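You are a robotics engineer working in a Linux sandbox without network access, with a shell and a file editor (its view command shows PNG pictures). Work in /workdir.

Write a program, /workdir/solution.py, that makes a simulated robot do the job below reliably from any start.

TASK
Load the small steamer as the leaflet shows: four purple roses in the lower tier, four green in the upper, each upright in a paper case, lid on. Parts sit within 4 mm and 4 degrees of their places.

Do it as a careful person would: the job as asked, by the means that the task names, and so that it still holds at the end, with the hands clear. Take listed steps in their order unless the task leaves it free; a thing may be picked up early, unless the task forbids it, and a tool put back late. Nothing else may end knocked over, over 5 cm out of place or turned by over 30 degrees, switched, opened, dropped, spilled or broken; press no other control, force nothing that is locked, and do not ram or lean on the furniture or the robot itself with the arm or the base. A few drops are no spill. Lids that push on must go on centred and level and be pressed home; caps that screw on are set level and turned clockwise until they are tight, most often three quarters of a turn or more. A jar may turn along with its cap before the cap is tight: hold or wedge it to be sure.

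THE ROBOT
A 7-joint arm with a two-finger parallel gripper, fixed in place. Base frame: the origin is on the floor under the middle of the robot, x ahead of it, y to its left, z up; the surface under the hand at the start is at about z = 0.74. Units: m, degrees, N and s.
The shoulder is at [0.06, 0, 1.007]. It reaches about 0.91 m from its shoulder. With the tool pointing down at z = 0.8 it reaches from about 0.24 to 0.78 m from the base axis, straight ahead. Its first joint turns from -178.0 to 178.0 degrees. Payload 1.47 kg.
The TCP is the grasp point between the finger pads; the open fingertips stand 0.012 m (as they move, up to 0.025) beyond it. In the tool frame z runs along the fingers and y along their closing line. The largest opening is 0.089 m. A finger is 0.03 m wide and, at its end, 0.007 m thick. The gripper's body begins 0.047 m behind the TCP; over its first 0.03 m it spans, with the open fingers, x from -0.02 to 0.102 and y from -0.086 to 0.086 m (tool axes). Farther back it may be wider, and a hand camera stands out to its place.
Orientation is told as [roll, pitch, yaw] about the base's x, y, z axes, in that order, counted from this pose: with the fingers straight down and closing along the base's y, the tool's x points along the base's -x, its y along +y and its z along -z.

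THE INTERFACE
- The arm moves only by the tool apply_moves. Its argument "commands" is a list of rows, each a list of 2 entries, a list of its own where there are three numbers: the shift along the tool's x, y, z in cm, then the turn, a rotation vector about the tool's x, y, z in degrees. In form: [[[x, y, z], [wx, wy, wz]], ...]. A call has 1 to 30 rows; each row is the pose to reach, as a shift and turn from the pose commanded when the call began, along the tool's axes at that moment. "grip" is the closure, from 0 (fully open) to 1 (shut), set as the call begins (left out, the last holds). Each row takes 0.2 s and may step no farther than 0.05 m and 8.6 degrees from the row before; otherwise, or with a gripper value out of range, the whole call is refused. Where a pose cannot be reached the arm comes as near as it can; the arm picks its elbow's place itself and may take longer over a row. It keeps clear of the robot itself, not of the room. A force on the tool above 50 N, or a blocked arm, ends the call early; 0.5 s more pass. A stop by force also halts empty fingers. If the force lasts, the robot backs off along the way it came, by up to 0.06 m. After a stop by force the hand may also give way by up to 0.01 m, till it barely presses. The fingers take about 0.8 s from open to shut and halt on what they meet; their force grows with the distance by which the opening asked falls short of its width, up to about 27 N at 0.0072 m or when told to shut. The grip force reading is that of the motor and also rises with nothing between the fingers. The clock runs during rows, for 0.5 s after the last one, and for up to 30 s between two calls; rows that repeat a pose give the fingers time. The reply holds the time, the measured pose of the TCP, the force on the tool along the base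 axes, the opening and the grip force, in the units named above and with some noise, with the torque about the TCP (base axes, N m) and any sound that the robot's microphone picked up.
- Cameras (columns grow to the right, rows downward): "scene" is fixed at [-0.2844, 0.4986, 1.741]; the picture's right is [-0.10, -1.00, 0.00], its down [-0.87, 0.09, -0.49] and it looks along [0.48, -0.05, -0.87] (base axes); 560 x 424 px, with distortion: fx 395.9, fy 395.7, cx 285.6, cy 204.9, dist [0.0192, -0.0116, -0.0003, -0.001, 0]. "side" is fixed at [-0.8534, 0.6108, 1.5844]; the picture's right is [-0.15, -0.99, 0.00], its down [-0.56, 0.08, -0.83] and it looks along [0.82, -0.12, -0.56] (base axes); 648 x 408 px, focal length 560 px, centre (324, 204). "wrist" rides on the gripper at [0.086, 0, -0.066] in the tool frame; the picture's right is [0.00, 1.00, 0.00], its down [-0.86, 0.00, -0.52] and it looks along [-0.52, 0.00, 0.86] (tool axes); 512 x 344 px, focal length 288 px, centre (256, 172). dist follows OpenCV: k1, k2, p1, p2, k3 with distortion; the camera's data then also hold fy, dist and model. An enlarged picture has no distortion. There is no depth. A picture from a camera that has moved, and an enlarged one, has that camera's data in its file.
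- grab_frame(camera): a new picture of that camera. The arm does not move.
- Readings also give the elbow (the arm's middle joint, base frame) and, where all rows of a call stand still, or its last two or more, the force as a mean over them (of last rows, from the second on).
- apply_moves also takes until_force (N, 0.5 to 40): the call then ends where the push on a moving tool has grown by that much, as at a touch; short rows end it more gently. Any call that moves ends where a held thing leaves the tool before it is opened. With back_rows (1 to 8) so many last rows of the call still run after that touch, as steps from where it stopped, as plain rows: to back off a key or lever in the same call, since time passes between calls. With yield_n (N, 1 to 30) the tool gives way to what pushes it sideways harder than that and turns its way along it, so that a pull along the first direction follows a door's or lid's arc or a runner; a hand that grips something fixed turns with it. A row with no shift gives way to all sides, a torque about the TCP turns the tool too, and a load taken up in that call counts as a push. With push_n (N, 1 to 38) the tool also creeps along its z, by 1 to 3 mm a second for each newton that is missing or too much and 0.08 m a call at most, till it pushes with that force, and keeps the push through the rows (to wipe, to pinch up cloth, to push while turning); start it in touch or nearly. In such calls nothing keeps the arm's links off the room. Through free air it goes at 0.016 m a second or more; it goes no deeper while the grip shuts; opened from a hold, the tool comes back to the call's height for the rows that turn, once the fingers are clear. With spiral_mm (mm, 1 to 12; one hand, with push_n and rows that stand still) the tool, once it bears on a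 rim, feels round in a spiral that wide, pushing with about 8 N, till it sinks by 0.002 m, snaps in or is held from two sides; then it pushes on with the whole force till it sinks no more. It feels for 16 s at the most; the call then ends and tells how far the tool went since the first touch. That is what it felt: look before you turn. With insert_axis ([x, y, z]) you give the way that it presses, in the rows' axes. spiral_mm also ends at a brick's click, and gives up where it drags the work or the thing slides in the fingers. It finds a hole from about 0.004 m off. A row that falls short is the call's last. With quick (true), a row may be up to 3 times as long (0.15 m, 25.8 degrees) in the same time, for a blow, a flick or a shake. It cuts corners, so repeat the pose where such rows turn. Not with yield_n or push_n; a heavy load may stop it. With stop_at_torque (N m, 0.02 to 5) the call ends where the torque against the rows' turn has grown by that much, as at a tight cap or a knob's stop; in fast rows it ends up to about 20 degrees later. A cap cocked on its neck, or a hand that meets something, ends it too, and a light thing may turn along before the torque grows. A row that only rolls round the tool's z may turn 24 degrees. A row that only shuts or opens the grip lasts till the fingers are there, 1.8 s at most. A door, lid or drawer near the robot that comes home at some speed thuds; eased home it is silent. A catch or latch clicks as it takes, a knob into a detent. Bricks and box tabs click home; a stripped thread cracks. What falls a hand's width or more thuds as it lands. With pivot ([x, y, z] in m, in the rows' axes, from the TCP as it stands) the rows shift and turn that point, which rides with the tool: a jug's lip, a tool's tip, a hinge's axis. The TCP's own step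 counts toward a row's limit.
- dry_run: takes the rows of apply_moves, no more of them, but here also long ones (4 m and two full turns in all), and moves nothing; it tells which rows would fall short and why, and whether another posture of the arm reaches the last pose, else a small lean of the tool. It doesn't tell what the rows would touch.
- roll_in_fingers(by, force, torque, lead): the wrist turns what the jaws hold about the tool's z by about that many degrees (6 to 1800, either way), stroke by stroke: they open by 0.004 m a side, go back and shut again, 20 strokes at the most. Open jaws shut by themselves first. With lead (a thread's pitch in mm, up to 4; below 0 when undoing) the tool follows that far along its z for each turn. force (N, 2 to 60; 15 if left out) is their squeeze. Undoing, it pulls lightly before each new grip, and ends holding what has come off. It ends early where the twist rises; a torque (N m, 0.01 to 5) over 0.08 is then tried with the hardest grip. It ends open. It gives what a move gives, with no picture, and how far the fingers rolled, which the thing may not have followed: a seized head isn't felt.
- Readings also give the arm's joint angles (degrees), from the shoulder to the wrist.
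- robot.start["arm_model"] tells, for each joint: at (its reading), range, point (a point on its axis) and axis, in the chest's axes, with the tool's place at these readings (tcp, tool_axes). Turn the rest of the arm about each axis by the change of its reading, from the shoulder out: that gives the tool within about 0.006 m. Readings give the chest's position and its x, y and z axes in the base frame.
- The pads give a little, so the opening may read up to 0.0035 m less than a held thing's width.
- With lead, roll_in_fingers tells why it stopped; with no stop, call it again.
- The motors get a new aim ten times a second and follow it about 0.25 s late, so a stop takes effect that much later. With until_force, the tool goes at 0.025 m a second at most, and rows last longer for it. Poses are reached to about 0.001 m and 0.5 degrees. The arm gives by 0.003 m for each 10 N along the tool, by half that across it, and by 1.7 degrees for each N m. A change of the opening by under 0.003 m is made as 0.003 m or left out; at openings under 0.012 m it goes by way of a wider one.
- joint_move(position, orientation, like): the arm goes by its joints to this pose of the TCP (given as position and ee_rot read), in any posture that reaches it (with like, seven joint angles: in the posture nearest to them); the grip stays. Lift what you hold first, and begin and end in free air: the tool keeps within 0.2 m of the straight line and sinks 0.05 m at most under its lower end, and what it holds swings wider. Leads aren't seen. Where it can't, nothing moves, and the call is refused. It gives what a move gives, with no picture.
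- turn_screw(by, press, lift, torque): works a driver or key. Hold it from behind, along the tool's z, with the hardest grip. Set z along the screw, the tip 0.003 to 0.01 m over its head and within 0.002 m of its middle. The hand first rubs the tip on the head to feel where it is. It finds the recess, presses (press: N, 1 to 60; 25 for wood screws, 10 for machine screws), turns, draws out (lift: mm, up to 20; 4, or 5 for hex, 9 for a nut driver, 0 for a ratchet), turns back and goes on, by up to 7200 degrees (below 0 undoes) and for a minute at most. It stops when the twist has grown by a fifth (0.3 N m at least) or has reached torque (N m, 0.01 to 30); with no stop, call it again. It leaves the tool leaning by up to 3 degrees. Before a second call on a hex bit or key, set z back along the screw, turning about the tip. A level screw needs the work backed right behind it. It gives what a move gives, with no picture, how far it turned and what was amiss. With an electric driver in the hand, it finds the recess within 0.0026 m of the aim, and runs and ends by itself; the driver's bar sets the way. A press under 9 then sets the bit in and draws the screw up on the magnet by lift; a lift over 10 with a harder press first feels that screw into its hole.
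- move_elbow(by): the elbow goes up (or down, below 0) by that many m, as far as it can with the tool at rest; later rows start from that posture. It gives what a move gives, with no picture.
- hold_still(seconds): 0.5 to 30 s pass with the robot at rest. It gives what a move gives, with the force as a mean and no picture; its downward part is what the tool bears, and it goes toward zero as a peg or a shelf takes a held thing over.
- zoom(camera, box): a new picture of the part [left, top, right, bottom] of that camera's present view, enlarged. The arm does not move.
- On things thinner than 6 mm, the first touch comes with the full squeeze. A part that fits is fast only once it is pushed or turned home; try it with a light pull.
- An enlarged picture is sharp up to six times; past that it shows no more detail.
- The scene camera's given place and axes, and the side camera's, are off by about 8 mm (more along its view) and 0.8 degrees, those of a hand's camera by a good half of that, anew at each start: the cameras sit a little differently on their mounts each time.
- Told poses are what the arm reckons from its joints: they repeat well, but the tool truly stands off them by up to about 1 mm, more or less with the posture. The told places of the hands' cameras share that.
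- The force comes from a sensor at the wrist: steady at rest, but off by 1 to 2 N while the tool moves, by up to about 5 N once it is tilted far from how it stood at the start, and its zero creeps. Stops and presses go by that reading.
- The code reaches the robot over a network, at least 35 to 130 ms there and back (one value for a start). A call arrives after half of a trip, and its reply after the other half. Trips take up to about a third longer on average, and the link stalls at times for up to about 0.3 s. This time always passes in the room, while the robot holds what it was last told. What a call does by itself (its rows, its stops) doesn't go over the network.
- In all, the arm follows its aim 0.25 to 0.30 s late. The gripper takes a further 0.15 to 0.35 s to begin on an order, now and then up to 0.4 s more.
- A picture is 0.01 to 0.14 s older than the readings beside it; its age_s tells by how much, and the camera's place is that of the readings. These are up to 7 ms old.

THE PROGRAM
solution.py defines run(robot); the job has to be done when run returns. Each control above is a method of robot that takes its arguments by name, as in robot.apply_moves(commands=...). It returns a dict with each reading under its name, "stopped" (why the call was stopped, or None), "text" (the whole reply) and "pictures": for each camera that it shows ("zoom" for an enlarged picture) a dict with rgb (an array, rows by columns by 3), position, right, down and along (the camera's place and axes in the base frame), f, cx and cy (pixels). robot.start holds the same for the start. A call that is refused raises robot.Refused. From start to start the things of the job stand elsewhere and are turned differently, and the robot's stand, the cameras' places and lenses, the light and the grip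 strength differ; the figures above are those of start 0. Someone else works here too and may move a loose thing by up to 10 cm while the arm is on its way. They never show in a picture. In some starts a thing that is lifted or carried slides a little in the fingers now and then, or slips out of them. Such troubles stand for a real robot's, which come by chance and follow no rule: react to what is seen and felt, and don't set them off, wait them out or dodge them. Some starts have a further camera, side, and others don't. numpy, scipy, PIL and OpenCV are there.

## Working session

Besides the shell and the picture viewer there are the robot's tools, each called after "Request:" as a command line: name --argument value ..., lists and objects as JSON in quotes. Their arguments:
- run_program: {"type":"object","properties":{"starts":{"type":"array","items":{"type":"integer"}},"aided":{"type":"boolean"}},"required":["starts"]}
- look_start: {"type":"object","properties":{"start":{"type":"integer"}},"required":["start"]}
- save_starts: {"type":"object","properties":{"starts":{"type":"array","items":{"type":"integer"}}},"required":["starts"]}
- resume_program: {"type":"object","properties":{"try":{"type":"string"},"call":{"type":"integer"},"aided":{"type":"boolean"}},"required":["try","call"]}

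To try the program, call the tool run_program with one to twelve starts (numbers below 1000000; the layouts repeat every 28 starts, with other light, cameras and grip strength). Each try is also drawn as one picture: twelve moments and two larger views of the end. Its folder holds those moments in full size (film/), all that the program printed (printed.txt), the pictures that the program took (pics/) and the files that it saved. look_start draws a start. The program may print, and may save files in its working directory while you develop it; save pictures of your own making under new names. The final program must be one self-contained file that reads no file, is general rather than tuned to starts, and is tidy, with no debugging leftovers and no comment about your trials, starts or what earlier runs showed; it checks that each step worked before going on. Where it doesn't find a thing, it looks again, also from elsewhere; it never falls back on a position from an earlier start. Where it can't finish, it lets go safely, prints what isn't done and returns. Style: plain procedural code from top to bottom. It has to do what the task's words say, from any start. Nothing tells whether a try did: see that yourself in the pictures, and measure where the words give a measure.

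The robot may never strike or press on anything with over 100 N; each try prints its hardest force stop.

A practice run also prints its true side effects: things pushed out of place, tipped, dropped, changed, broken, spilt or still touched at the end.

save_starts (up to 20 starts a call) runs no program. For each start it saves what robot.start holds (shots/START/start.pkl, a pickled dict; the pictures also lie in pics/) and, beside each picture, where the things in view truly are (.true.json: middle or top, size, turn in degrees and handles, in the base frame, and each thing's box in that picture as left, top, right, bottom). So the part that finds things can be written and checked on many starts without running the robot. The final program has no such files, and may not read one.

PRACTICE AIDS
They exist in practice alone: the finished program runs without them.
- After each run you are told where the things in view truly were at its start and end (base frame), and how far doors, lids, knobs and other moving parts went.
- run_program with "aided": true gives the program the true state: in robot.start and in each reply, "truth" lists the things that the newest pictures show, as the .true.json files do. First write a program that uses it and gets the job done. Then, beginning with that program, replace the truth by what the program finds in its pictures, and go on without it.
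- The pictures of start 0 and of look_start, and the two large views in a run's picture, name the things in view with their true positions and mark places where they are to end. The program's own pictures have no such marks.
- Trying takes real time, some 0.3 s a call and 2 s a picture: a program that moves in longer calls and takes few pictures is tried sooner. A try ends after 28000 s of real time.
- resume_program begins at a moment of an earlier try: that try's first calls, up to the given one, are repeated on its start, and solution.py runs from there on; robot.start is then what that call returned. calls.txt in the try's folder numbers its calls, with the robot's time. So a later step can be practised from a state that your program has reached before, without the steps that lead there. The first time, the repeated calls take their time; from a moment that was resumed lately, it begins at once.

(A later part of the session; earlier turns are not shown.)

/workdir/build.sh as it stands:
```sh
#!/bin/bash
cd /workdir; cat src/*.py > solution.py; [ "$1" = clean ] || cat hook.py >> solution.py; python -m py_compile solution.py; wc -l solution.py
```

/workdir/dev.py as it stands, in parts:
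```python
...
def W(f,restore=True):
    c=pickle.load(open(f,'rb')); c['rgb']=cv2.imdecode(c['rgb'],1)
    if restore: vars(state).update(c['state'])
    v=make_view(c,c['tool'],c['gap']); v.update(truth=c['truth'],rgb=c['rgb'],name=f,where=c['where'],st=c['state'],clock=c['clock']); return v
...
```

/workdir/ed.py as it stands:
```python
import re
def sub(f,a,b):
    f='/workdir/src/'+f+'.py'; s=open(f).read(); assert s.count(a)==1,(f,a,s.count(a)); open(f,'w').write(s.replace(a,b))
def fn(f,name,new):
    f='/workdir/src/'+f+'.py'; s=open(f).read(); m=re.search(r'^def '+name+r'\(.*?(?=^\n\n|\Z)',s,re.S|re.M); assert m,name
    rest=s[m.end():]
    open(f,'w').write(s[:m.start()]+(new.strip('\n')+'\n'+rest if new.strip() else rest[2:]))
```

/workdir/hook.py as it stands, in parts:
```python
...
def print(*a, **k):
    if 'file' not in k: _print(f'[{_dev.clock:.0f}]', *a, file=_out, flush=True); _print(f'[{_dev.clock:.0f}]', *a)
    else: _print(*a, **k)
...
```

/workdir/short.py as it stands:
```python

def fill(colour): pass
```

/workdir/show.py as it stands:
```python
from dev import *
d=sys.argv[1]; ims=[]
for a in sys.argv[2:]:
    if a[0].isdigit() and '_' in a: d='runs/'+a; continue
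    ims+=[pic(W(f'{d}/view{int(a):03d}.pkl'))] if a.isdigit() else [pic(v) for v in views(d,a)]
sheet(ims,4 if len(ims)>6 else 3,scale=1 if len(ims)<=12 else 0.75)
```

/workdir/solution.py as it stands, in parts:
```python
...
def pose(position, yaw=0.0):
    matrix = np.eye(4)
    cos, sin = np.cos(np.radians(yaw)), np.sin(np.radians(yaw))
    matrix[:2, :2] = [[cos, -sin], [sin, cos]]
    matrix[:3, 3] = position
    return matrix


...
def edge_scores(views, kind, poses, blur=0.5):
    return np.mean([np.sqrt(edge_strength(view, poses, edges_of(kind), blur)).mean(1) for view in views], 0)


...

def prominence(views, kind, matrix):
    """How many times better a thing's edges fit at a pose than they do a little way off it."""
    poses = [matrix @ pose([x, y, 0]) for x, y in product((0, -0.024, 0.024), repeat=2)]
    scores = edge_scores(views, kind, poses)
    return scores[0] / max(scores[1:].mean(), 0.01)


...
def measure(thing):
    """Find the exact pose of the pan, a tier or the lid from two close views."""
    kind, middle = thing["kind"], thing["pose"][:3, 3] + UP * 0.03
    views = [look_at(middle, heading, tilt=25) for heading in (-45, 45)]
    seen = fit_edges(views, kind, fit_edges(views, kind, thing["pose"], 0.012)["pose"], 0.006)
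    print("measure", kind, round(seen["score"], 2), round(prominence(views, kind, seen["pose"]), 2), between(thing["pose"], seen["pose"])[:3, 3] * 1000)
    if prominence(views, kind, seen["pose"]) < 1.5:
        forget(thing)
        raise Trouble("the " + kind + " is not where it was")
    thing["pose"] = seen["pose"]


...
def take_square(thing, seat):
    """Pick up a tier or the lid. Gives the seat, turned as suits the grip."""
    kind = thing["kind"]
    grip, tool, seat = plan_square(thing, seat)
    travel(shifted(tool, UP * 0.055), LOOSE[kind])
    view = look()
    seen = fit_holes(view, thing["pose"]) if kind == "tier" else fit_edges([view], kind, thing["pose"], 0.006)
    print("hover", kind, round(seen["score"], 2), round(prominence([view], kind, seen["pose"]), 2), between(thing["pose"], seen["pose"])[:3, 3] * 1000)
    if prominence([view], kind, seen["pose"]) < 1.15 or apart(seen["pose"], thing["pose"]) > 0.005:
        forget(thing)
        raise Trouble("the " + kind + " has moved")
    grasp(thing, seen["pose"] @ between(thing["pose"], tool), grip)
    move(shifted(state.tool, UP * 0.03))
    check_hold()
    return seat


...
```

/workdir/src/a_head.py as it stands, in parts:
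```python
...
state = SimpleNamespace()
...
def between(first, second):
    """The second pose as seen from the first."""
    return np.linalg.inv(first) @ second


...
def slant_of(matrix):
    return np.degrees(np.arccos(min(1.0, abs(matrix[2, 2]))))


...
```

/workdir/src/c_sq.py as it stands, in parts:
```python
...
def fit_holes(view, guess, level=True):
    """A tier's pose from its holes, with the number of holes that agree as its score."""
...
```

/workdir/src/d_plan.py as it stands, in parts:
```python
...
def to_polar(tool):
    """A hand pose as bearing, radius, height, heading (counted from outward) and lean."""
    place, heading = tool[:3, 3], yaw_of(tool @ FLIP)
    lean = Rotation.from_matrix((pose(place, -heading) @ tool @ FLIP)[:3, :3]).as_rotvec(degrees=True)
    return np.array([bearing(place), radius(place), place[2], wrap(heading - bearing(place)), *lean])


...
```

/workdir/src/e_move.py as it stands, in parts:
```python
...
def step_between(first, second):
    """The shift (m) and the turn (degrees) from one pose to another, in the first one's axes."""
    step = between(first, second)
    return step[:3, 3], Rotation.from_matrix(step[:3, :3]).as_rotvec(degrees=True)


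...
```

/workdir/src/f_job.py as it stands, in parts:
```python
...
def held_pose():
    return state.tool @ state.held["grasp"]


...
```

```bash
cd /workdir && python - <<'E'
from ed import *
fn('c_sq','prominence','''
def prominence(views, kind, matrix):
    """By how much a thing's edges fit better at a pose than anywhere one hole's spacing off it."""
    scores = edge_scores(views, kind, [matrix @ pose([x, y, 0]) for x, y in product((0, -0.024, 0.024), repeat=2)])
    return scores[0] - scores[1:].max()
''')
sub('e_move','seen["pose"]) < 1.5:','seen["pose"]) < 0.1:')
sub('e_move','round(prominence(views, kind, seen["pose"]), 2)','round(prominence(views, kind, seen["pose"]), 3)')
sub('f_job','seen["pose"]) < 1.15 or','seen["pose"]) < 0.008 or')
sub('f_job','round(prominence([view], kind, seen["pose"]), 2)','round(prominence([view], kind, seen["pose"]), 3)')
E
./build.sh; cat short.py >> solution.py
```

```text
1272 solution.py
```

Request:
run_program --starts '[6,7,9,10,11,12]' --aided true

```text
start 6: the program ran to its end; ended at 220 s after 109 calls; force stops 0; side effects: none; picture: runs/023_start6/film.png
truly, at the start (base frame, m): small steamer pan middle [0.552, 0.384, 0.77], turned -47.0 degrees; small steamer tier middle [0.339, 0.55, 0.776], turned -57.0 degrees; paper case middle [0.28, 0.277, 0.748], turned -30.0 degrees; purple dough rose middle [0.506, 0.079, 0.758], turned -36.0 degrees; paper case middle [0.277, 0.384, 0.748], turned -42.0 degrees; purple dough rose middle [0.576, 0.135, 0.758], turned -59.0 degrees; paper case middle [0.148, 0.496, 0.748], turned -9.0 degrees; purple dough rose middle [0.659, -0.087, 0.758], turned 150.0 degrees; paper case middle [0.204, 0.677, 0.748], turned -132.0 degrees; purple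 dough rose middle [0.84, -0.096, 0.758], turned -11.0 degrees; small steamer tier middle [0.769, 0.087, 0.776], turned 139.0 degrees; paper case middle [0.119, 0.4, 0.748], turned 53.0 degrees; green dough rose middle [0.483, -0.005, 0.758], turned 64.0 degrees; paper case middle [0.169, 0.331, 0.748], turned -24.0 degrees; green dough rose middle [0.557, 0.033, 0.758], turned -127.0 degrees; paper case middle [0.045, 0.545, 0.748], turned 155.0 degrees
truly, at the end (base frame, m): small steamer pan middle [0.553, 0.385, 0.77], turned -47.0 degrees; small steamer tier middle [0.553, 0.387, 0.825], turned 133.0 degrees; paper case middle [0.28, 0.277, 0.748], turned -30.0 degrees; purple dough rose middle [0.506, 0.079, 0.758], turned -36.0 degrees; paper case middle [0.277, 0.384, 0.748], turned -42.0 degrees; purple dough rose middle [0.576, 0.135, 0.758], turned -59.0 degrees; paper case middle [0.148, 0.496, 0.748], turned -9.0 degrees; purple dough rose middle [0.659, -0.087, 0.758], turned 150.0 degrees; paper case middle [0.204, 0.677, 0.748], turned -132.0 degrees; purple dough rose middle [0.84, -0.096, 0.758], turned -11.0 degrees; small steamer tier middle [0.554, 0.388, 0.886], turned 133.0 degrees; paper case middle [0.119, 0.4, 0.748], turned 53.0 degrees; green dough rose middle [0.483, -0.005, 0.758], turned 64.0 degrees; paper case middle [0.169, 0.331, 0.748], turned -24.0 degrees; green dough rose middle [0.557, 0.033, 0.758], turned -127.0 degrees; paper case middle [0.045, 0.545, 0.748], turned 155.0 degrees
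[79] measure pan 0.42 0.153 [ 0.75 -0.6   0.  ]
[87] measure tier 0.4 0.162 [-0.22 -0.6   0.  ]
[90] hover tier 39 0.05 [-0.17  0.84  0.  ]
[116] left 0.0
[123] tier 47 [-0.65  1.66 -0.18] 0.3178990394243776
[133] measure tier 0.39 0.167 [-1.76 -1.32  0.  ]
[140] hover tier 40 0.046 [0.2  0.65 0.  ]
[162] left 0.0
[167] tier 48 [ 0.64 -1.73 -0.34] 0.4442635932587295
[178] measure lid 0.32 0.128 [ 0.83 -0.82  0.  ]
[183] hover lid 0.28 0.126 [ 0.09 -0.75  0.  ]
[205] left 0.0
[216] lid 0.32016367 [ 0.97  1.01 -0.36]
[220] The steamer is loaded.
[220] end; real 244 views 33

start 7: the program ran to its end; ended at 273 s after 138 calls; force stops 0; side effects: none; picture: runs/023_start7/film.png
truly, at the start (base frame, m): small steamer pan middle [0.595, 0.437, 0.77], turned -42.0 degrees; small steamer tier middle [0.381, 0.619, 0.776], turned -47.0 degrees; paper case middle [0.341, 0.432, 0.748], turned -177.0 degrees; purple dough rose middle [0.61, 0.212, 0.758], turned 23.0 degrees; paper case middle [0.249, 0.781, 0.748], turned -94.0 degrees; purple dough rose middle [0.71, 0.12, 0.758], turned 153.0 degrees; paper case middle [0.253, 0.531, 0.748], turned -127.0 degrees; purple dough rose middle [0.716, -0.117, 0.758], turned 110.0 degrees; paper case middle [0.208, 0.69, 0.748], turned 167.0 degrees; purple dough rose middle [0.86, 0.02, 0.758], turned 142.0 degrees; small steamer tier middle [0.797, 0.256, 0.776], turned -51.0 degrees; paper case middle [0.301, 0.329, 0.748], turned -48.0 degrees; green dough rose middle [0.527, 0.174, 0.758], turned -126.0 degrees; paper case middle [0.225, 0.386, 0.748], turned 33.0 degrees; green dough rose middle [0.608, 0.054, 0.758], turned 37.0 degrees; paper case middle [0.166, 0.488, 0.748], turned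 -29.0 degrees
truly, at the end (base frame, m): small steamer pan middle [0.595, 0.437, 0.77], turned -42.0 degrees; small steamer tier middle [0.594, 0.437, 0.825], turned -42.0 degrees; paper case middle [0.341, 0.432, 0.748], turned -177.0 degrees; purple dough rose middle [0.61, 0.212, 0.758], turned 23.0 degrees; paper case middle [0.249, 0.781, 0.748], turned -94.0 degrees; purple dough rose middle [0.71, 0.12, 0.758], turned 153.0 degrees; paper case middle [0.253, 0.531, 0.748], turned -127.0 degrees; purple dough rose middle [0.716, -0.117, 0.758], turned 110.0 degrees; paper case middle [0.208, 0.69, 0.748], turned 167.0 degrees; purple dough rose middle [0.86, 0.02, 0.758], turned 142.0 degrees; small steamer tier middle [0.594, 0.438, 0.886], turned -43.0 degrees; paper case middle [0.301, 0.329, 0.748], turned -48.0 degrees; green dough rose middle [0.527, 0.174, 0.758], turned -126.0 degrees; paper case middle [0.225, 0.386, 0.748], turned 33.0 degrees; green dough rose middle [0.608, 0.054, 0.758], turned 37.0 degrees; paper case middle [0.166, 0.488, 0.748], turned -29.0 degrees
[78] measure pan 0.41 0.169 [ 0.76 -0.17  0.  ]
[87] measure tier 0.41 0.17 [ 0.3  -0.73  0.  ]
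[90] hover tier 41 0.014 [-0.23 -0.01  0.  ]
[112] left 0.0
[120] tier 46 [ 0.66  0.06 -0.69] 0.3576929095165772
[130] measure tier 0.39 0.159 [ 1.67 -0.3   0.  ]
[137] hover tier 41 0.026 [0.72 0.54 0.  ]
[160] left 0.0
[165] tier 49 [-0.23 -0.88 -0.91] 0.36466259841711074
[175] measure lid 0.32 0.115 [ 1.94 -0.3   0.  ]
[181] hover lid 0.25 0.103 [-0.97 -0.8   0.  ]
[202] left 9.6
[202] Setback: something is in the way on the steamer
[232] measure lid 0.32 0.103 [ 0.09 -0.31  0.  ]
[237] hover lid 0.25 0.107 [-0.55 -0.75  0.  ]
[260] left 0.0
[270] lid 0.36034378 [ 1.07 -0.49  0.39]
[273] The steamer is loaded.
[273] end; real 300 views 39

start 9: the program ran to its end; ended at 361 s after 165 calls; force stops 0; side effects: none; picture: runs/023_start9/film.png
truly, at the start (base frame, m): small steamer pan middle [0.525, 0.417, 0.77], turned -43.0 degrees; small steamer tier middle [0.303, 0.758, 0.776], turned -146.0 degrees; paper case middle [0.14, 0.443, 0.748], turned -156.0 degrees; purple dough rose middle [0.582, 0.157, 0.758], turned -146.0 degrees; paper case middle [0.169, 0.539, 0.748], turned 102.0 degrees; purple dough rose middle [0.616, -0.013, 0.758], turned 142.0 degrees; paper case middle [-0.08, 0.637, 0.748], turned -143.0 degrees; purple dough rose middle [0.798, -0.08, 0.758], turned 150.0 degrees; paper case middle [0.092, 0.601, 0.748], turned -7.0 degrees; purple dough rose middle [0.715, 0.066, 0.758], turned -146.0 degrees; small steamer tier middle [0.783, 0.233, 0.776], turned -42.0 degrees; paper case middle [0.204, 0.366, 0.748], turned -33.0 degrees; green dough rose middle [0.519, 0.207, 0.758], turned 23.0 degrees; paper case middle [0.342, 0.516, 0.748], turned -71.0 degrees; green dough rose middle [0.422, 0.156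, 0.758], turned 29.0 degrees; paper case middle [0.012, 0.554, 0.748], turned 27.0 degrees
truly, at the end (base frame, m): small steamer pan middle [0.526, 0.418, 0.77], turned -44.0 degrees; small steamer tier middle [0.526, 0.419, 0.886], turned 137.0 degrees; paper case middle [0.14, 0.443, 0.748], turned -156.0 degrees; purple dough rose middle [0.582, 0.157, 0.758], turned -146.0 degrees; paper case middle [0.169, 0.539, 0.748], turned 102.0 degrees; purple dough rose middle [0.616, -0.013, 0.758], turned 142.0 degrees; paper case middle [-0.08, 0.637, 0.748], turned -143.0 degrees; purple dough rose middle [0.798, -0.08, 0.758], turned 150.0 degrees; paper case middle [0.092, 0.601, 0.748], turned -7.0 degrees; purple dough rose middle [0.715, 0.066, 0.758], turned -146.0 degrees; small steamer tier middle [0.526, 0.418, 0.825], turned -43.0 degrees; paper case middle [0.204, 0.366, 0.748], turned -33.0 degrees; green dough rose middle [0.519, 0.207, 0.758], turned 23.0 degrees; paper case middle [0.342, 0.516, 0.748], turned -71.0 degrees; green dough rose middle [0.422, 0.156, 0.758], turned 29.0 degrees; paper case middle [0.012, 0.554, 0.748], turned 27.0 degrees
[129] Setback: the arm does not get to its goal
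[213] measure pan 0.43 0.171 [-1.12 -0.18  0.  ]
[224] measure tier 0.41 0.172 [-1.5   1.29  0.  ]
[229] hover tier 35 0.038 [0.93 0.05 0.  ]
[253] left 0.0
[260] tier 45 [ 0.58 -1.43 -0.26] 0.36661685022353685
[270] measure tier 0.42 0.174 [ 0.46 -0.41  0.  ]
[277] hover tier 41 0.04 [-0.43 -0.2   0.  ]
[299] left 0.0
[306] tier 49 [-0.68  0.45 -0.54] 0.2790120135905775
[317] measure lid 0.33 0.135 [1.71 0.68 0.  ]
[322] hover lid 0.26 0.12 [-0.38 -0.79  0.  ]
[346] left 0.0
[357] lid 0.34465232 [ 0.01 -0.96  0.18]
[361] The steamer is loaded.
[361] end; real 410 views 55

start 10: the program ran to its end; ended at 261 s after 125 calls; force stops 0; side effects: none; picture: runs/023_start10/film.png
truly, at the start (base frame, m): small steamer pan middle [0.615, 0.021, 0.77], turned -87.0 degrees; small steamer tier middle [0.667, 0.389, 0.776], turned -98.0 degrees; paper case middle [0.315, 0.28, 0.748], turned -88.0 degrees; purple dough rose middle [0.378, -0.29, 0.758], turned -162.0 degrees; paper case middle [0.41, 0.186, 0.748], turned 99.0 degrees; purple dough rose middle [0.604, -0.487, 0.758], turned 167.0 degrees; paper case middle [0.5, 0.344, 0.748], turned 66.0 degrees; purple dough rose middle [0.332, -0.412, 0.758], turned 52.0 degrees; paper case middle [0.5, 0.588, 0.748], turned -54.0 degrees; purple dough rose middle [0.515, -0.39, 0.758], turned -24.0 degrees; small steamer tier middle [0.66, -0.245, 0.776], turned -90.0 degrees; paper case middle [0.628, 0.202, 0.748], turned -107.0 degrees; green dough rose middle [0.509, -0.476, 0.758], turned 79.0 degrees; paper case middle [0.509, 0.426, 0.748], turned 5.0 degrees; green dough rose middle [0.479, -0.199, 0.758], turned -127.0 degrees; paper case middle [0.402, 0.357, 0.748],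 turned 108.0 degrees
truly, at the end (base frame, m): small steamer pan middle [0.615, 0.021, 0.77], turned -87.0 degrees; small steamer tier middle [0.617, 0.022, 0.886], turned 93.0 degrees; paper case middle [0.315, 0.28, 0.748], turned -88.0 degrees; purple dough rose middle [0.378, -0.29, 0.758], turned -162.0 degrees; paper case middle [0.41, 0.186, 0.748], turned 99.0 degrees; purple dough rose middle [0.604, -0.487, 0.758], turned 167.0 degrees; paper case middle [0.5, 0.344, 0.748], turned 66.0 degrees; purple dough rose middle [0.332, -0.412, 0.758], turned 52.0 degrees; paper case middle [0.5, 0.588, 0.748], turned -54.0 degrees; purple dough rose middle [0.515, -0.39, 0.758], turned -24.0 degrees; small steamer tier middle [0.616, 0.021, 0.825], turned -87.0 degrees; paper case middle [0.628, 0.202, 0.748], turned -107.0 degrees; green dough rose middle [0.509, -0.476, 0.758], turned 79.0 degrees; paper case middle [0.509, 0.426, 0.748], turned 5.0 degrees; green dough rose middle [0.479, -0.199, 0.758], turned -127.0 degrees; paper case middle [0.402, 0.357, 0.748], turned 108.0 degrees
[111] measure pan 0.43 0.168 [ 0.65 -0.62  0.  ]
[122] measure tier 0.43 0.165 [-0.76 -0.58  0.  ]
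[128] hover tier 35 0.033 [0.84 0.27 0.  ]
[150] left 0.0
[158] tier 45 [ 0.15 -1.22 -0.15] 0.3779079564157184
[169] measure tier 0.43 0.169 [ 0.85 -2.47  0.  ]
[174] hover tier 38 0.045 [0.08 0.42 0.  ]
[201] left 0.0
[207] tier 49 [-0.92  0.85 -0.15] 0.41448477226908176
[218] measure lid 0.36 0.147 [ 3.   -1.79  0.  ]
[223] hover lid 0.27 0.118 [-0.45 -0.33  0.  ]
[246] left 0.0
[258] lid 0.38656583 [ 0.71 -0.11  0.72]
[261] The steamer is loaded.
[261] end; real 293 views 39

start 11: the program ran to its end; ended at 702 s after 319 calls; force stops 0; side effects: none; picture: runs/023_start11/film.png
truly, at the start (base frame, m): small steamer pan middle [0.496, 0.47, 0.77], turned 44.0 degrees; small steamer tier middle [0.265, 0.761, 0.776], turned -140.0 degrees; paper case middle [0.403, 0.672, 0.748], turned 157.0 degrees; purple dough rose middle [0.419, 0.242, 0.758], turned -75.0 degrees; paper case middle [0.329, 0.602, 0.748], turned 172.0 degrees; purple dough rose middle [0.525, 0.201, 0.758], turned 69.0 degrees; paper case middle [0.15, 0.575, 0.748], turned -15.0 degrees; purple dough rose middle [0.614, 0.021, 0.758], turned 58.0 degrees; paper case middle [0.016, 0.744, 0.748], turned 100.0 degrees; purple dough rose middle [0.748, 0.047, 0.758], turned -179.0 degrees; small steamer tier middle [0.668, 0.315, 0.776], turned -38.0 degrees; paper case middle [0.27, 0.524, 0.748], turned 36.0 degrees; green dough rose middle [0.379, 0.156, 0.758], turned -163.0 degrees; paper case middle [0.189, 0.43, 0.748], turned -14.0 degrees; green dough rose middle [0.458, 0.122, 0.758], turned 21.0 degrees; paper case middle [0.039, 0.639, 0.748], turned -31.0 degrees
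truly, at the end (base frame, m): small steamer pan middle [0.496, 0.47, 0.77], turned 44.0 degrees; small steamer tier middle [0.308, 0.857, 0.776], turned -140.0 degrees; paper case middle [0.403, 0.672, 0.748], turned 157.0 degrees; purple dough rose middle [0.419, 0.242, 0.758], turned -75.0 degrees; paper case middle [0.329, 0.602, 0.748], turned 172.0 degrees; purple dough rose middle [0.525, 0.201, 0.758], turned 69.0 degrees; paper case middle [0.15, 0.575, 0.748], turned -15.0 degrees; purple dough rose middle [0.614, 0.021, 0.758], turned 58.0 degrees; paper case middle [0.016, 0.744, 0.748], turned 100.0 degrees; purple dough rose middle [0.748, 0.047, 0.758], turned -179.0 degrees; small steamer tier middle [0.497, 0.47, 0.825], turned 44.0 degrees; paper case middle [0.27, 0.524, 0.748], turned 36.0 degrees; green dough rose middle [0.379, 0.156, 0.758], turned -163.0 degrees; paper case middle [0.189, 0.43, 0.748], turned -14.0 degrees; green dough rose middle [0.458, 0.122, 0.758], turned 21.0 degrees; paper case middle [0.039, 0.639, 0.748], turned -31.0 degrees
[82] measure pan 0.42 0.175 [ 0.   -0.35  0.  ]
[92] measure tier 0.42 0.162 [-0.51 -0.63  0.  ]
[98] hover tier 39 0.053 [0.43 0.63 0.  ]
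[121] left 0.0
[126] tier 45 [-0.63  0.79  0.04] 0.26550945871583964
[137] measure tier 0.45 0.197 [1.73 0.89 0.  ]
[143] hover tier 10 -0.006 [-8.34 -3.88  0.  ]
[143] Setback: the tier has moved
[346] Setback: no tier is to be seen
[451] measure tier 0.44 0.193 [3.04 0.76 0.  ]
[458] hover tier 28 0.08 [-0.67  0.76  0.  ]
[461] Setback: something is in the way of the fingers
[479] measure tier 0.44 0.189 [0.48 0.73 0.  ]
[486] hover tier 26 0.075 [-0.56  0.82  0.  ]
[489] Setback: something is in the way of the fingers
[508] measure tier 0.45 0.203 [0.83 0.49 0.  ]
[515] hover tier 24 0.078 [-0.71  0.3   0.  ]
[518] Setback: something is in the way of the fingers
[536] measure tier 0.45 0.196 [0.35 0.25 0.  ]
[543] hover tier 23 0.079 [-0.37  0.54  0.  ]
[546] Setback: something is in the way of the fingers
[565] measure tier 0.45 0.205 [0.86 0.89 0.  ]
[572] hover tier 24 0.074 [-0.76  0.64  0.  ]
[577] Setback: something is in the way of the fingers
[595] measure tier 0.45 0.199 [ 0.13 -0.    0.  ]
[602] hover tier 25 0.082 [-0.63  1.02  0.  ]
[604] Setback: something is in the way of the fingers
[624] measure tier 0.45 0.209 [0.88 0.63 0.  ]
[631] hover tier 25 0.077 [-0.74  0.51  0.  ]
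[634] Setback: something is in the way of the fingers
[653] measure tier 0.44 0.198 [0.37 0.21 0.  ]
[660] hover tier 24 0.08 [-0.95  0.61  0.  ]
[663] Setback: something is in the way of the fingers
[682] measure tier 0.45 0.198 [0.39 0.45 0.  ]
[682] Setback: there is no way to take the tier
[697] measure tier 0.46 0.211 [-0.14  0.08  0.  ]
[697] Setback: there is no way to take the tier
[702] Not done: the upper tier, the green roses, the lid
[702] end; real 710 views 120

start 12: the program ran to its end; ended at 207 s after 108 calls; force stops 0; side effects: none; picture: runs/023_start12/film.png
truly, at the start (base frame, m): small steamer pan middle [0.661, -0.042, 0.77], turned -86.0 degrees; small steamer tier middle [0.696, 0.333, 0.776], turned 75.0 degrees; paper case middle [0.599, 0.144, 0.748], turned 28.0 degrees; purple dough rose middle [0.379, -0.274, 0.758], turned 16.0 degrees; paper case middle [0.423, 0.213, 0.748], turned -92.0 degrees; purple dough rose middle [0.491, -0.269, 0.758], turned -33.0 degrees; paper case middle [0.398, 0.3, 0.748], turned -149.0 degrees; purple dough rose middle [0.629, -0.476, 0.758], turned 0.0 degrees; paper case middle [0.444, 0.486, 0.748], turned -125.0 degrees; purple dough rose middle [0.553, -0.567, 0.758], turned 32.0 degrees; small steamer tier middle [0.654, -0.302, 0.776], turned -81.0 degrees; paper case middle [0.486, 0.3, 0.748], turned 10.0 degrees; green dough rose middle [0.5, -0.181, 0.758], turned 125.0 degrees; paper case middle [0.707, 0.139, 0.748], turned -130.0 degrees; green dough rose middle [0.505, -0.35, 0.758], turned 42.0 degrees; paper case middle [0.414, 0.394, 0.748], turned -121.0 degrees
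truly, at the end (base frame, m): small steamer pan middle [0.662, -0.042, 0.77], turned -86.0 degrees; small steamer tier middle [0.663, -0.039, 0.886], turned -86.0 degrees; paper case middle [0.599, 0.144, 0.748], turned 28.0 degrees; purple dough rose middle [0.379, -0.274, 0.758], turned 16.0 degrees; paper case middle [0.423, 0.213, 0.748], turned -92.0 degrees; purple dough rose middle [0.491, -0.269, 0.758], turned -33.0 degrees; paper case middle [0.398, 0.3, 0.748], turned -149.0 degrees; purple dough rose middle [0.629, -0.476, 0.758], turned 0.0 degrees; paper case middle [0.444, 0.486, 0.748], turned -125.0 degrees; purple dough rose middle [0.553, -0.567, 0.758], turned 32.0 degrees; small steamer tier middle [0.663, -0.04, 0.825], turned -86.0 degrees; paper case middle [0.486, 0.3, 0.748], turned 10.0 degrees; green dough rose middle [0.5, -0.181, 0.758], turned 125.0 degrees; paper case middle [0.707, 0.139, 0.748], turned -130.0 degrees; green dough rose middle [0.505, -0.35, 0.758], turned 42.0 degrees; paper case middle [0.414, 0.394, 0.748], turned -121.0 degrees
[65] measure pan 0.43 0.171 [-0.51 -0.47  0.  ]
[76] measure tier 0.43 0.184 [-0.53 -1.1   0.  ]
[81] hover tier 37 0.05 [ 0.24 -0.06  0.  ]
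[103] left 2.9
[110] tier 44 [ 1.53 -1.28 -0.17] 0.5946440696436125
[120] measure tier 0.43 0.185 [ 0.93 -1.2   0.  ]
[124] hover tier 38 0.068 [0.2  0.64 0.  ]
[150] left 0.0
[156] tier 49 [-1.48 -0.15 -0.73] 0.46673332651384253
[166] measure lid 0.36 0.15 [0.98 0.51 0.  ]
[172] hover lid 0.29 0.122 [-0.3  -0.51  0.  ]
[193] left 0.0
[204] lid 0.36164147 [ 1.7   0.75 -0.51]
[207] The steamer is loaded.
[207] end; real 230 views 32
```

```bash
cd /workdir && cat > t9.py <<'E'
from dev import *
for d in sorted(glob.glob('runs/023*')):
    print(d)
    fs=sorted(glob.glob(d+'/view*.pkl'))
    for i,f in enumerate(fs):
        c=pickle.load(open(f,'rb'))
        if c['where'].endswith('seat_square'):
            v=W(f); state.tool=v['tool']; k=state.held['kind']; P=held_pose()
            if k=='tier':
                s=fit_holes(v,P,level=False); g=np.linalg.inv(state.held['grasp']); w=g[:3,3]
                sh,tw=step_between(P,s['pose']); side=np.sign(w[1])
                wall=between(v['tool'],s['pose']@pose(w-[0,0,0.012]))[:3,3]-between(v['tool'],P@pose(w-[0,0,0.012]))[:3,3]
                tc=between(s['pose'],v['tool'])[:3,3]
                print(f[-7:-4],s['score'],'side',side,'tilt',round(slant_of(g)),'shift',sh*1000,'turn',tw,'tcp in tier',(tc-w)*1000,'hand y',to_polar(v['tool'])[3].round())
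E
python t9.py; grep -A9 "seat_square$" runs/023_start6/log.txt | cut -c1-250; python show.py runs/023_start7 take_square seat_square 023_start11 take_square
```

```text
runs/023_start10
024 18 side 1.0 tilt 0 shift [0.26 1.47 0.08] turn [ 0.65 -0.34  0.21] tcp in tier [ 0.44 -0.71 -1.03] hand y -89.0
030 18 side 1.0 tilt 0 shift [ 0.32  1.31 -1.06] turn [0.96 0.1  0.31] tcp in tier [ 0.01 -0.18 -0.34] hand y -89.0
runs/023_start11
018 15 side 1.0 tilt 0 shift [ 1.01  0.26 -2.63] turn [ 0.58 -1.31  0.47] tcp in tier [1.26 0.44 1.78] hand y 4.0
runs/023_start12
017 18 side 1.0 tilt 0 shift [-0.55  1.34 -1.72] turn [ 1.34 -0.28  0.13] tcp in tier [ 1.08  0.24 -0.24] hand y -81.0
023 24 side 1.0 tilt 8 shift [0.57 1.9  0.21] turn [0.32 0.31 0.36] tcp in tier [-0.4  -1.52 -0.68] hand y -83.0
runs/023_start6
018 22 side -1.0 tilt 0 shift [ 1.19 -1.45 -0.03] turn [-0.91  0.35 -0.1 ] tcp in tier [-1.45  0.39 -1.29] hand y -84.0
024 29 side 1.0 tilt 0 shift [-0.93  1.31 -0.96] turn [ 0.88 -0.23 -0.13] tcp in tier [ 1.01 -0.28 -0.32] hand y -84.0
runs/023_start7
019 12 side 1.0 tilt 0 shift [ 0.2   1.83 -0.49] turn [ 1.27  0.13 -0.12] tcp in tier [-0.52 -0.36 -1.34] hand y 100.0
025 23 side 1.0 tilt 0 shift [-1.64  2.06 -0.72] turn [ 0.85 -0.02 -0.26] tcp in tier [ 1.29 -1.05 -0.51] hand y -80.0
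runs/023_start9
040 16 side 1.0 tilt 0 shift [-1.4   1.45  0.49] turn [ 0.75 -0.17  0.3 ] tcp in tier [ 2.02 -0.6  -1.57] hand y -84.0
046 32 side -1.0 tilt 15 shift [-0.2  -0.94 -0.5 ] turn [-0.92  0.58  0.05] tcp in tier [-0.55 -0.14 -0.85] hand y -84.0
[112] VIEW 18 stack_tier/seat_square
[113] stack_tier/seat_square/settle/move 5 p [ 37. -84.] [542. 872.] err [-0.5  0.3  0.7] 0.2 gap 0.0033 23.2 F [0.5, -0.3, -3.6] q [ 47  19 -10 109   4  51  81]  
[115] stack_tier/seat_square/lower/move 5 p [ 37. -84.] [543. 856.] err [ 0.5 -0.4 -1. ] 0.2 gap 0.003 23.1 F [0.4, 0.1, -3.2] q [ 47  21 -10 110   4  49  81]  
[116] stack_tier/seat_square/lower/move 3 p [ 37. -84.] [543. 856.] err [0.3 0.4 1.4] 0.2 gap 0.0033 23.6 F [0.3, -0.2, -2.2] q [ 47  21 -10 110   5  49  81]  
[116] left 0.0
[117] stack_tier/seat_square/release/release/set_gap 1 p [ 37. -84.] [543. 854.] err [ 0.2  0.1 -1.1] 0.5 gap 0.02 0.1 F [0.0, -0.1, -0.3] q [ 47  20 -10 110   4  48  81]  
[119] stack_tier/seat_square/release/release/rise/move 3 p [ 37. -84.] [543. 863.] err [-0.2  0.1  0.4] 0.0 gap 0.02 0.1 F [0.3, -0.1, 0.0] q [ 47  20 -10 110   4  49  81]  
[123] stack_tier/look_at/travel/move 19 p [38.  0.] [606. 928.] err [-0.5  0.5 -0.3] 0.5 gap 0.0888 0.0 F [0.2, 0.1, -0.3] q [ 37  15   1 113   0  31   0]  
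[123] VIEW 19 stack_tier/look_at
[123] tier 47 [-0.65  1.66 -0.18] 0.3178990394243776
--
[157] VIEW 24 stack_tier/seat_square
[159] stack_tier/seat_square/settle/move 5 p [ 37. -84.] [544. 934.] err [0.2 0.2 0.1] 0.2 gap 0.0033 24.2 F [0.3, 0.0, -3.3] q [ 43  15  -6 104   2  61  83]  
[160] stack_tier/seat_square/lower/move 5 p [ 37. -84.] [544. 920.] err [-0.2 -0.4 -0.2] 0.1 gap 0.0033 23.3 F [0.1, 0.3, -2.8] q [ 43  16  -6 105   2  58  83]  
[162] stack_tier/seat_square/lower/move 3 p [ 37. -84.] [544. 918.] err [0.1 0.3 0.9] 0.1 gap 0.003 22.7 F [-1.8, -1.4, -0.8] q [ 43  16  -6 105   2  58  83]  
[162] left 0.0
[163] stack_tier/seat_square/release/release/set_gap 1 p [ 37. -84.] [545. 917.] err [ 0.4  0.5 -0.7] 0.6 gap 0.02 0.0 F [0.2, -0.1, 0.4] q [ 43  16  -6 106   2  57  83]  
[167] stack_tier/look_at/travel/move 19 p [38. -0.] [595. 987.] err [0.5 0.3 0.2] 0.4 gap 0.0888 0.0 F [0.5, 0.1, -0.3] q [ 36   6   2 117   0  29   0]  
[167] VIEW 25 stack_tier/look_at
[167] tier 48 [ 0.64 -1.73 -0.34] 0.4442635932587295
[168] put_lid/inspect/inspect/look_at/travel/move 2 p [38.  0.] [596. 987.] err [-0.1 -0.5  0.2] 0.4 gap 0.0888 0.0 F [0.1, 0.3, -0.3] q [ 36   6   2 118   0  28   0]  
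--
[201] VIEW 30 put_lid/seat_square
[202] put_lid/seat_square/settle/move 5 p [38.  5.] [ 629. 1005.] err [-0.1  0.3  0. ] 0.4 gap 0.03 26.1 F [0.2, 0.3, -2.2] q [34 33  7 66 -4 81 -3]  
[204] put_lid/seat_square/lower/move 5 p [38.  5.] [628. 991.] err [-0.3 -1.   0. ] 0.4 gap 0.03 26.1 F [0.2, 0.3, -2.1] q [34 33  7 68 -4 80 -3]  
[205] put_lid/seat_square/lower/move 3 p [38.  5.] [629. 988.] err [0.1 0.1 0.1] 0.3 gap 0.03 26.2 F [-0.3, -1.0, -2.2] q [33 32  7 69 -4 78 -3]  
[205] left 0.0
[207] put_lid/seat_square/release/release/set_gap 1 p [38.  5.] [629. 988.] err [0. 0. 0.] 0.0 gap 0.05 0.0 F [0.0, 0.0, 0.5] q [33 32  7 69 -4 78 -3]  
[208] put_lid/look_at/travel/rise/move 6 p [38.  5.] [ 629. 1031.] err [0.  0.1 0.1] 0.0 gap 0.05 0.1 F [0.0, -0.1, 0.2] q [34 34  7 60 -4 86 -3]  
[212] put_lid/look_at/travel/move 13 p [ 40. -47.] [ 615. 1105.] err [ 0.3  0.8 -0.1] 0.4 gap 0.0888 0.1 F [-0.1, 0.1, -0.2] q [ 47  15   0  82 -21  69  59]  
[212] VIEW 31 put_lid/look_at
[216] put_lid/look_at/travel/move 20 p [37. 47.] [ 614. 1105.] err [-0.1 -0.1 -0.1] 0.4 gap 0.0888 0.1 F [0.4, -0.3, 0.5] q [ 24  15   7  83  19  68 -57]  
```

View /workdir/v/t.png

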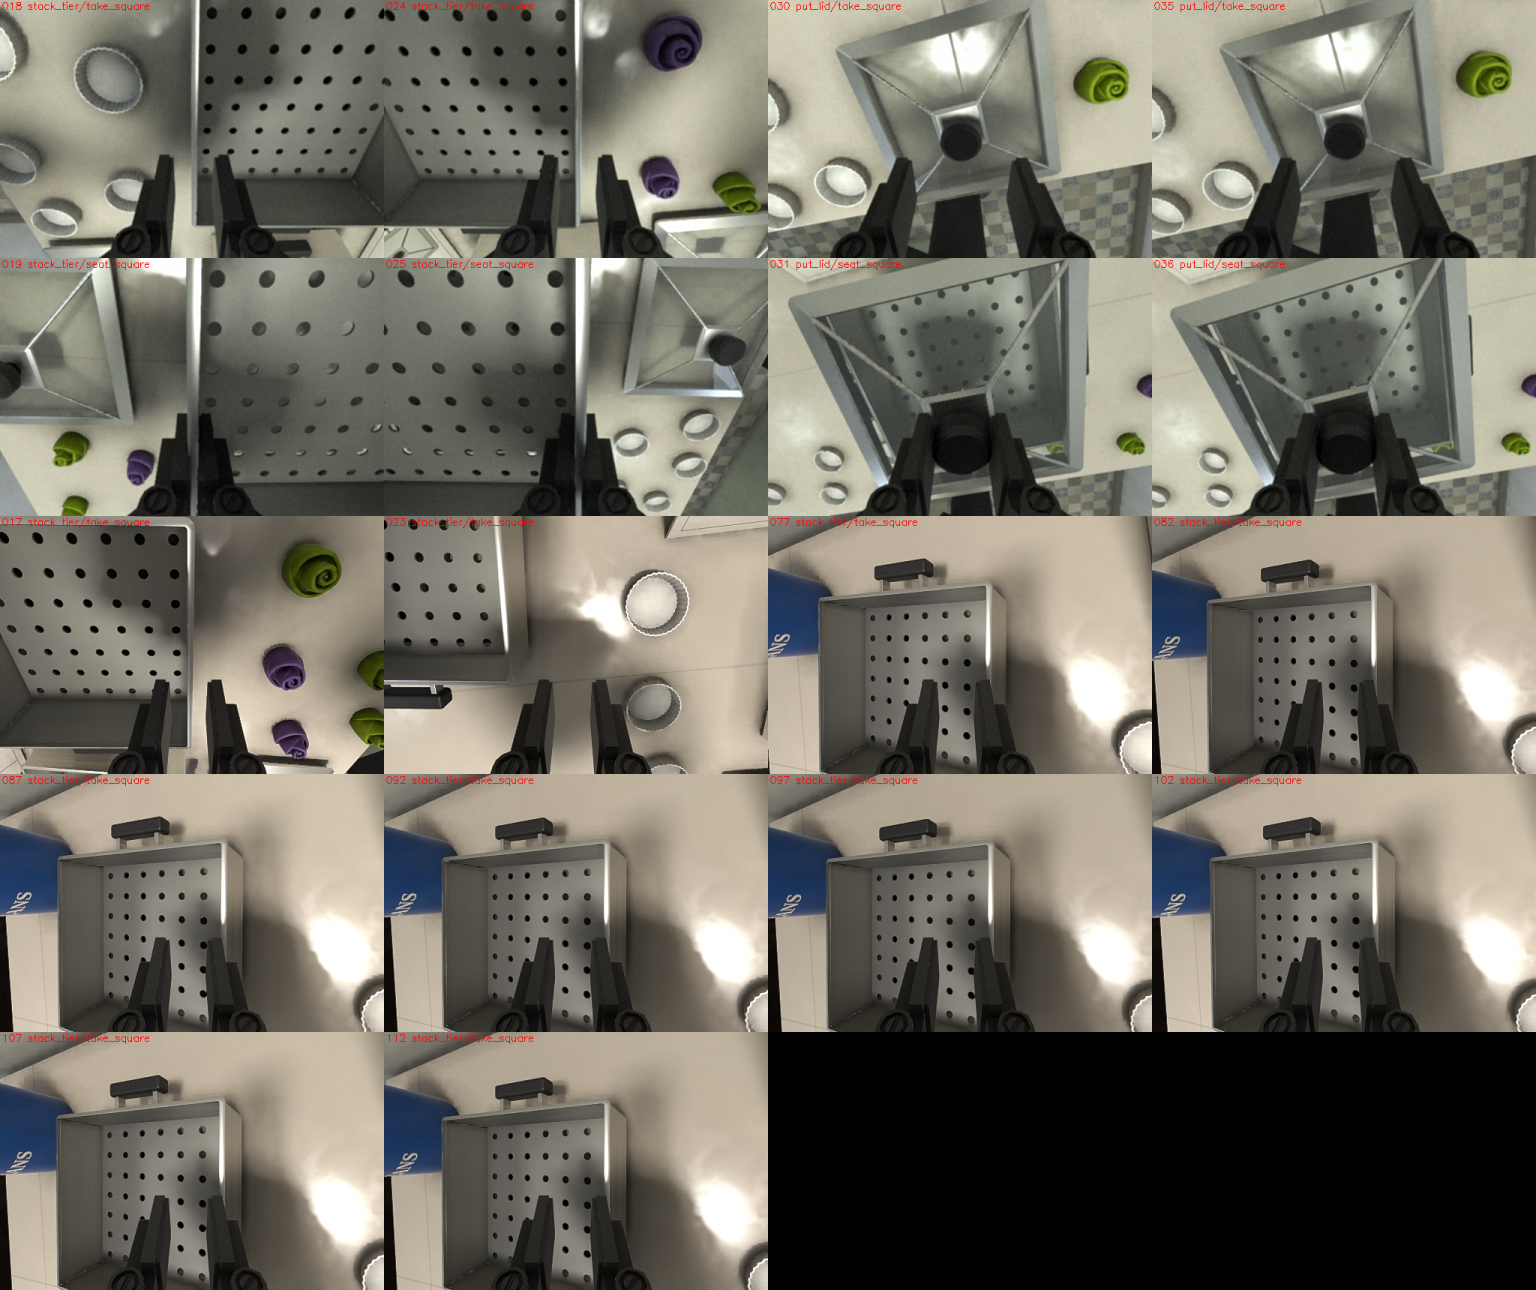

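```bash
cd /workdir && grep -A16 "VIEW 30 " runs/023_start7/log.txt | cut -c1-250;  grep -A14 "VIEW 35 " runs/023_start7/log.txt | cut -c1-250; grep -B8 -A3 "does not get" runs/023_start9/log.txt | cut -c1-250; for s in 9 10 11; do grep -c "VIEW.*search" runs/023_start$s/log.txt; done; grep -B1 "VIEW.*search" runs/023_start9/log.txt | grep -v VIEW | grep -v '^--' | cut -c1-80 | sed 's/err.*//' | awk '{printf "%s | ", $0}' | sed 's/[a-z_]*\///g'
```

```text
[181] VIEW 30 put_lid/take_square
[181] hover lid 0.25 0.103 [-0.97 -0.8   0.  ]
[182] put_lid/take_square/grasp/settle/move 2 p [35. -4.] [452. 871.] err [0.1 0.1 0.2] 0.2 gap 0.0502 0.1 F [0.1, 0.2, 0.3] q [ 48   0 -13 137  -1  35   4]  
[185] put_lid/take_square/grasp/lower/move 6 p [35. -4.] [452. 820.] err [ 0.2 -0.1  0.1] 0.2 gap 0.0502 0.0 F [0.0, 0.1, 0.1] q [ 47   7 -12 139   2  26   2]  
[186] put_lid/take_square/grasp/lower/move 3 p [35. -4.] [451. 816.] err [-0.8 -0.1 -0.1] 0.4 gap 0.0502 0.0 F [0.0, 0.2, 0.0] q [ 47   7 -12 140   2  26   3]  
[188] put_lid/take_square/grasp/set_gap 1 p [35. -4.] [452. 816.] err [ 0.7 -0.4  0.1] 0.3 gap 0.03 24.0 F [-0.5, -0.5, 0.7] q [ 47   7 -12 139   2  26   3]  
[190] put_lid/take_square/move 7 p [35. -4.] [451. 846.] err [-0.5  0.2 -0.1] 0.1 gap 0.03 23.7 F [0.1, 0.3, -2.4] q [ 47   3 -12 138   0  31   4]  
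[194] put_lid/seat_square/travel/rise/move 15 p [35. -4.] [ 452. 1024.] err [ 0.   0.6 -0.1] 0.0 gap 0.0297 23.5 F [0.0, 0.1, -2.5] q [ 46 -11 -10 122  -3  62   6]  
[198] put_lid/seat_square/travel/move 17 p [39. -7.] [ 687. 1024.] err [ 0.   0.3 -0.4] 0.3 gap 0.0297 23.7 F [-0.1, 0.1, -2.2] q [ 45  42 -11  50   7  81   5]  
[199] put_lid/seat_square/travel/move 4 p [39. -7.] [ 687. 1019.] err [-0.2 -0.1 -0. ] 0.3 gap 0.0297 23.9 F [0.0, 0.2, -2.1] q [ 45  42 -11  51   6  80   4]  
[199] VIEW 31 put_lid/seat_square
[201] put_lid/seat_square/settle/move 5 p [39. -7.] [ 687. 1005.] err [ 0.4 -0.2  0.1] 0.6 gap 0.0297 24.1 F [0.0, 0.0, -2.1] q [ 46  40 -11  57   6  75   4]  
[202] put_lid/seat_square/lower/move 5 p [39. -7.] [688. 998.] err [0.6 0.  6.6] 0.4 gap 0.0297 23.9 F [0.6, -0.4, -2.2] q [ 46  40 -11  57   6  75   4] stopped in row 5: the force on the tool changed by as much as was asked; the commanded pose now l
[202] left 9.6
[202] Setback: something is in the way on the steamer
[204] recover/put_down/travel/rise/move 7 p [39. -7.] [ 687. 1026.] err [-0.2 -0.2  0.8] 0.2 gap 0.0297 24.2 F [0.2, 0.0, -2.3] q [ 45  42 -10  50   6  80   5]  
[208] recover/put_down/travel/move 17 p [35. -3.] [ 453. 1024.] err [ 0.1 -0.3 -0. ] 0.2 gap 0.0297 23.8 F [0.2, 0.3, -2.3] q [ 47 -11 -11 121  -3  62   5]  
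[237] VIEW 35 put_lid/take_square
[237] hover lid 0.25 0.107 [-0.55 -0.75  0.  ]
[238] put_lid/take_square/grasp/settle/move 2 p [35. -6.] [452. 872.] err [-0.4 -0.4  0.1] 0.3 gap 0.0502 0.0 F [0.2, 0.1, 0.1] q [ 55  -1 -20 137  -2  36   8]  
[241] put_lid/take_square/grasp/lower/move 6 p [35. -6.] [452. 819.] err [-0.1  0.3 -0.6] 0.2 gap 0.0502 0.1 F [0.1, 0.0, 0.0] q [ 54   7 -19 139   3  26   5]  
[242] put_lid/take_square/grasp/lower/move 2 p [35. -6.] [452. 817.] err [-0.2  0.1  0.6] 0.2 gap 0.0502 0.0 F [0.0, 0.1, -0.1] q [ 54   7 -19 139   3  26   5]  
[244] put_lid/take_square/grasp/set_gap 1 p [35. -6.] [452. 817.] err [ 0.  -0.1  0.1] 0.1 gap 0.03 23.7 F [-1.4, -0.9, 2.6] q [ 54   7 -19 139   3  26   5]  
[246] put_lid/take_square/move 7 p [35. -6.] [453. 847.] err [ 0.2  0.4 -0.4] 0.2 gap 0.03 23.6 F [0.0, 0.2, -2.4] q [ 54   3 -19 138   0  31   7]  
[250] put_lid/seat_square/travel/rise/move 15 p [35. -6.] [ 453. 1025.] err [ 1.1 -0.1  0.4] 0.0 gap 0.03 24.1 F [-0.1, 0.0, -2.1] q [ 57 -12 -20 121  -6  62  11]  
[254] put_lid/seat_square/travel/move 17 p [39. -8.] [ 687. 1024.] err [-0.3  0.1 -0.9] 0.3 gap 0.03 24.0 F [0.4, 0.1, -2.5] q [ 48  42 -16  50  11  81   3]  
[255] put_lid/seat_square/travel/move 4 p [39. -7.] [ 687. 1018.] err [-0.2  0.7 -0.6] 0.4 gap 0.03 23.8 F [0.2, 0.1, -2.5] q [ 48  42 -16  53  10  79   3]  
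[255] VIEW 36 put_lid/seat_square
[257] put_lid/seat_square/settle/move 5 p [39. -8.] [ 687. 1006.] err [-0.3  0.2  0.8] 0.3 gap 0.03 24.0 F [0.3, 0.0, -2.2] q [ 49  41 -16  56  10  77   3]  
[259] put_lid/seat_square/lower/move 5 p [39. -7.] [687. 991.] err [ 0.4 -0.2 -0. ] 0.3 gap 0.03 24.1 F [-0.1, 0.0, -2.3] q [ 49  40 -16  59  10  74   3]  
[260] put_lid/seat_square/lower/move 3 p [39. -8.] [687. 988.] err [-0.2  0.4  0.6] 0.3 gap 0.03 23.8 F [0.2, -0.1, -1.1] q [ 49  40 -16  59  10  74   3]  
[260] left 0.0
[114] search/travel/move 13 p [85. -0.] [ 470. 1081.] err [1.1 0.4 0.9] 0.2 gap 0.0888 0.0 F [-0.1, -0.2, 0.0] q [ 56 -13  26 114   7  66  -5]  
[114] VIEW 20 search
[121] search/travel/move 13 p [121.  -0.] [ 470. 1081.] err [-0.3 -0.3  1. ] 0.3 gap 0.0888 0.0 F [-0.2, -0.1, 0.0] q [143 -12 -20 114  -5  66   4]  
[121] VIEW 21 search
[126] search/travel/move 10 p [121.   0.] [ 513. 1080.] err [  66.9 -108.4    0.4] 14.2 gap 0.0888 0.1 F [-0.1, -0.2, 0.0] q [168 -10 -44 111  -8  59   6]  
[128] search/travel/move 9 p [121.   0.] [ 525. 1080.] err [ 60.6 -97.8   0.5] 12.8 gap 0.0888 0.2 F [-0.2, -0.2, -0.2] q [172  -8 -48 110  -8  57   5]  
[128] search/travel/move 8 p [121.   0.] [ 525. 1080.] err [ 60.3 -98.3   0.3] 12.8 gap 0.0888 0.0 F [-0.1, -0.2, -0.1] q [172  -8 -48 110  -8  57   5]  
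[129] search/travel/move 8 p [121.   0.] [ 525. 1080.] err [ 60.3 -98.3   0.3] 12.8 gap 0.0888 0.2 F [-0.1, -0.2, 0.0] q [172  -8 -48 110  -8  57   5]  
[129] Setback: the arm does not get to its goal
[131] search/travel/move 4 p [121.  -0.] [ 530. 1081.] err [-0.1  0.3  0.8] 0.2 gap 0.0888 0.0 F [-0.4, 0.0, 0.2] q [165 -16 -40 123 -18  40  13]  
[132] VIEW 22 search
[137] search/travel/move 10 p [101.   0.] [ 530. 1080.] err [-0.  -0.2 -0.2] 0.2 gap 0.0888 0.1 F [-0.4, 0.2, 0.2] q [145 -16 -40 123 -17  39  12]  
29
13
57
[7] move 8 p [74.  0.] [ 530. 1080.]  | [12] move 10 p [54.  0.] [ 529. 1080.]  | [17] move 10 p [34.  0.] [ 531. 1080.]  | [46] move 20 p [17. -0.] [ 530. 1079.]  | [51] move 10 p [37. -0.] [ 530. 1080.]  | [56] move 10 p [57.  0.] [ 530. 1080.]  | [62] move 10 p [77. -0.] [ 530. 1080.]  | [67] move 10 p [97.  0.] [ 530. 1079.]  | [73] move 10 p [117.   0.] [ 530. 1080.]  | [85] move 21 p [-3. -0.] [ 530. 1080.]  | [91] move 10 p [-23.   0.] [ 531. 1080.]  | [97] move 7 p [-23.   0.] [ 470. 1081.]  | [103] move 13 p [13.  0.] [ 470. 1080.]  | [109] move 13 p [49. -0.] [ 471. 1080.]  | [114] move 13 p [85. -0.] [ 470. 1081.]  | [121] move 13 p [121.  -0.] [ 470. 1081.]  | [131] move 4 p [121.  -0.] [ 530. 1081.]  | [137] move 10 p [101.   0.] [ 530. 1080.]  | [144] move 10 p [81. -0.] [ 530. 1080.]  | [150] move 10 p [61.  0.] [ 530. 1080.]  | [157] move 10 p [41. -0.] [ 530. 1080.]  | [162] move 10 p [21. -0.] [ 529. 1080.]  | [167] move 10 p [1. 0.] [ 530. 1080.]  | [173] move 10 p [-19.   0.] [ 529. 1081.]  | [178] move 6 p [-19.  -0.] [ 471. 1080.]  | [184] move 13 p [17.  0.] [ 471. 1080.]  | [190] move 13 p [53. -0.] [ 471. 1080.]  | [196] move 13 p [89. -0.] [ 470. 1079.]  | [201] move 10 p [90.  0.] [ 640. 1081.]  | 
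```

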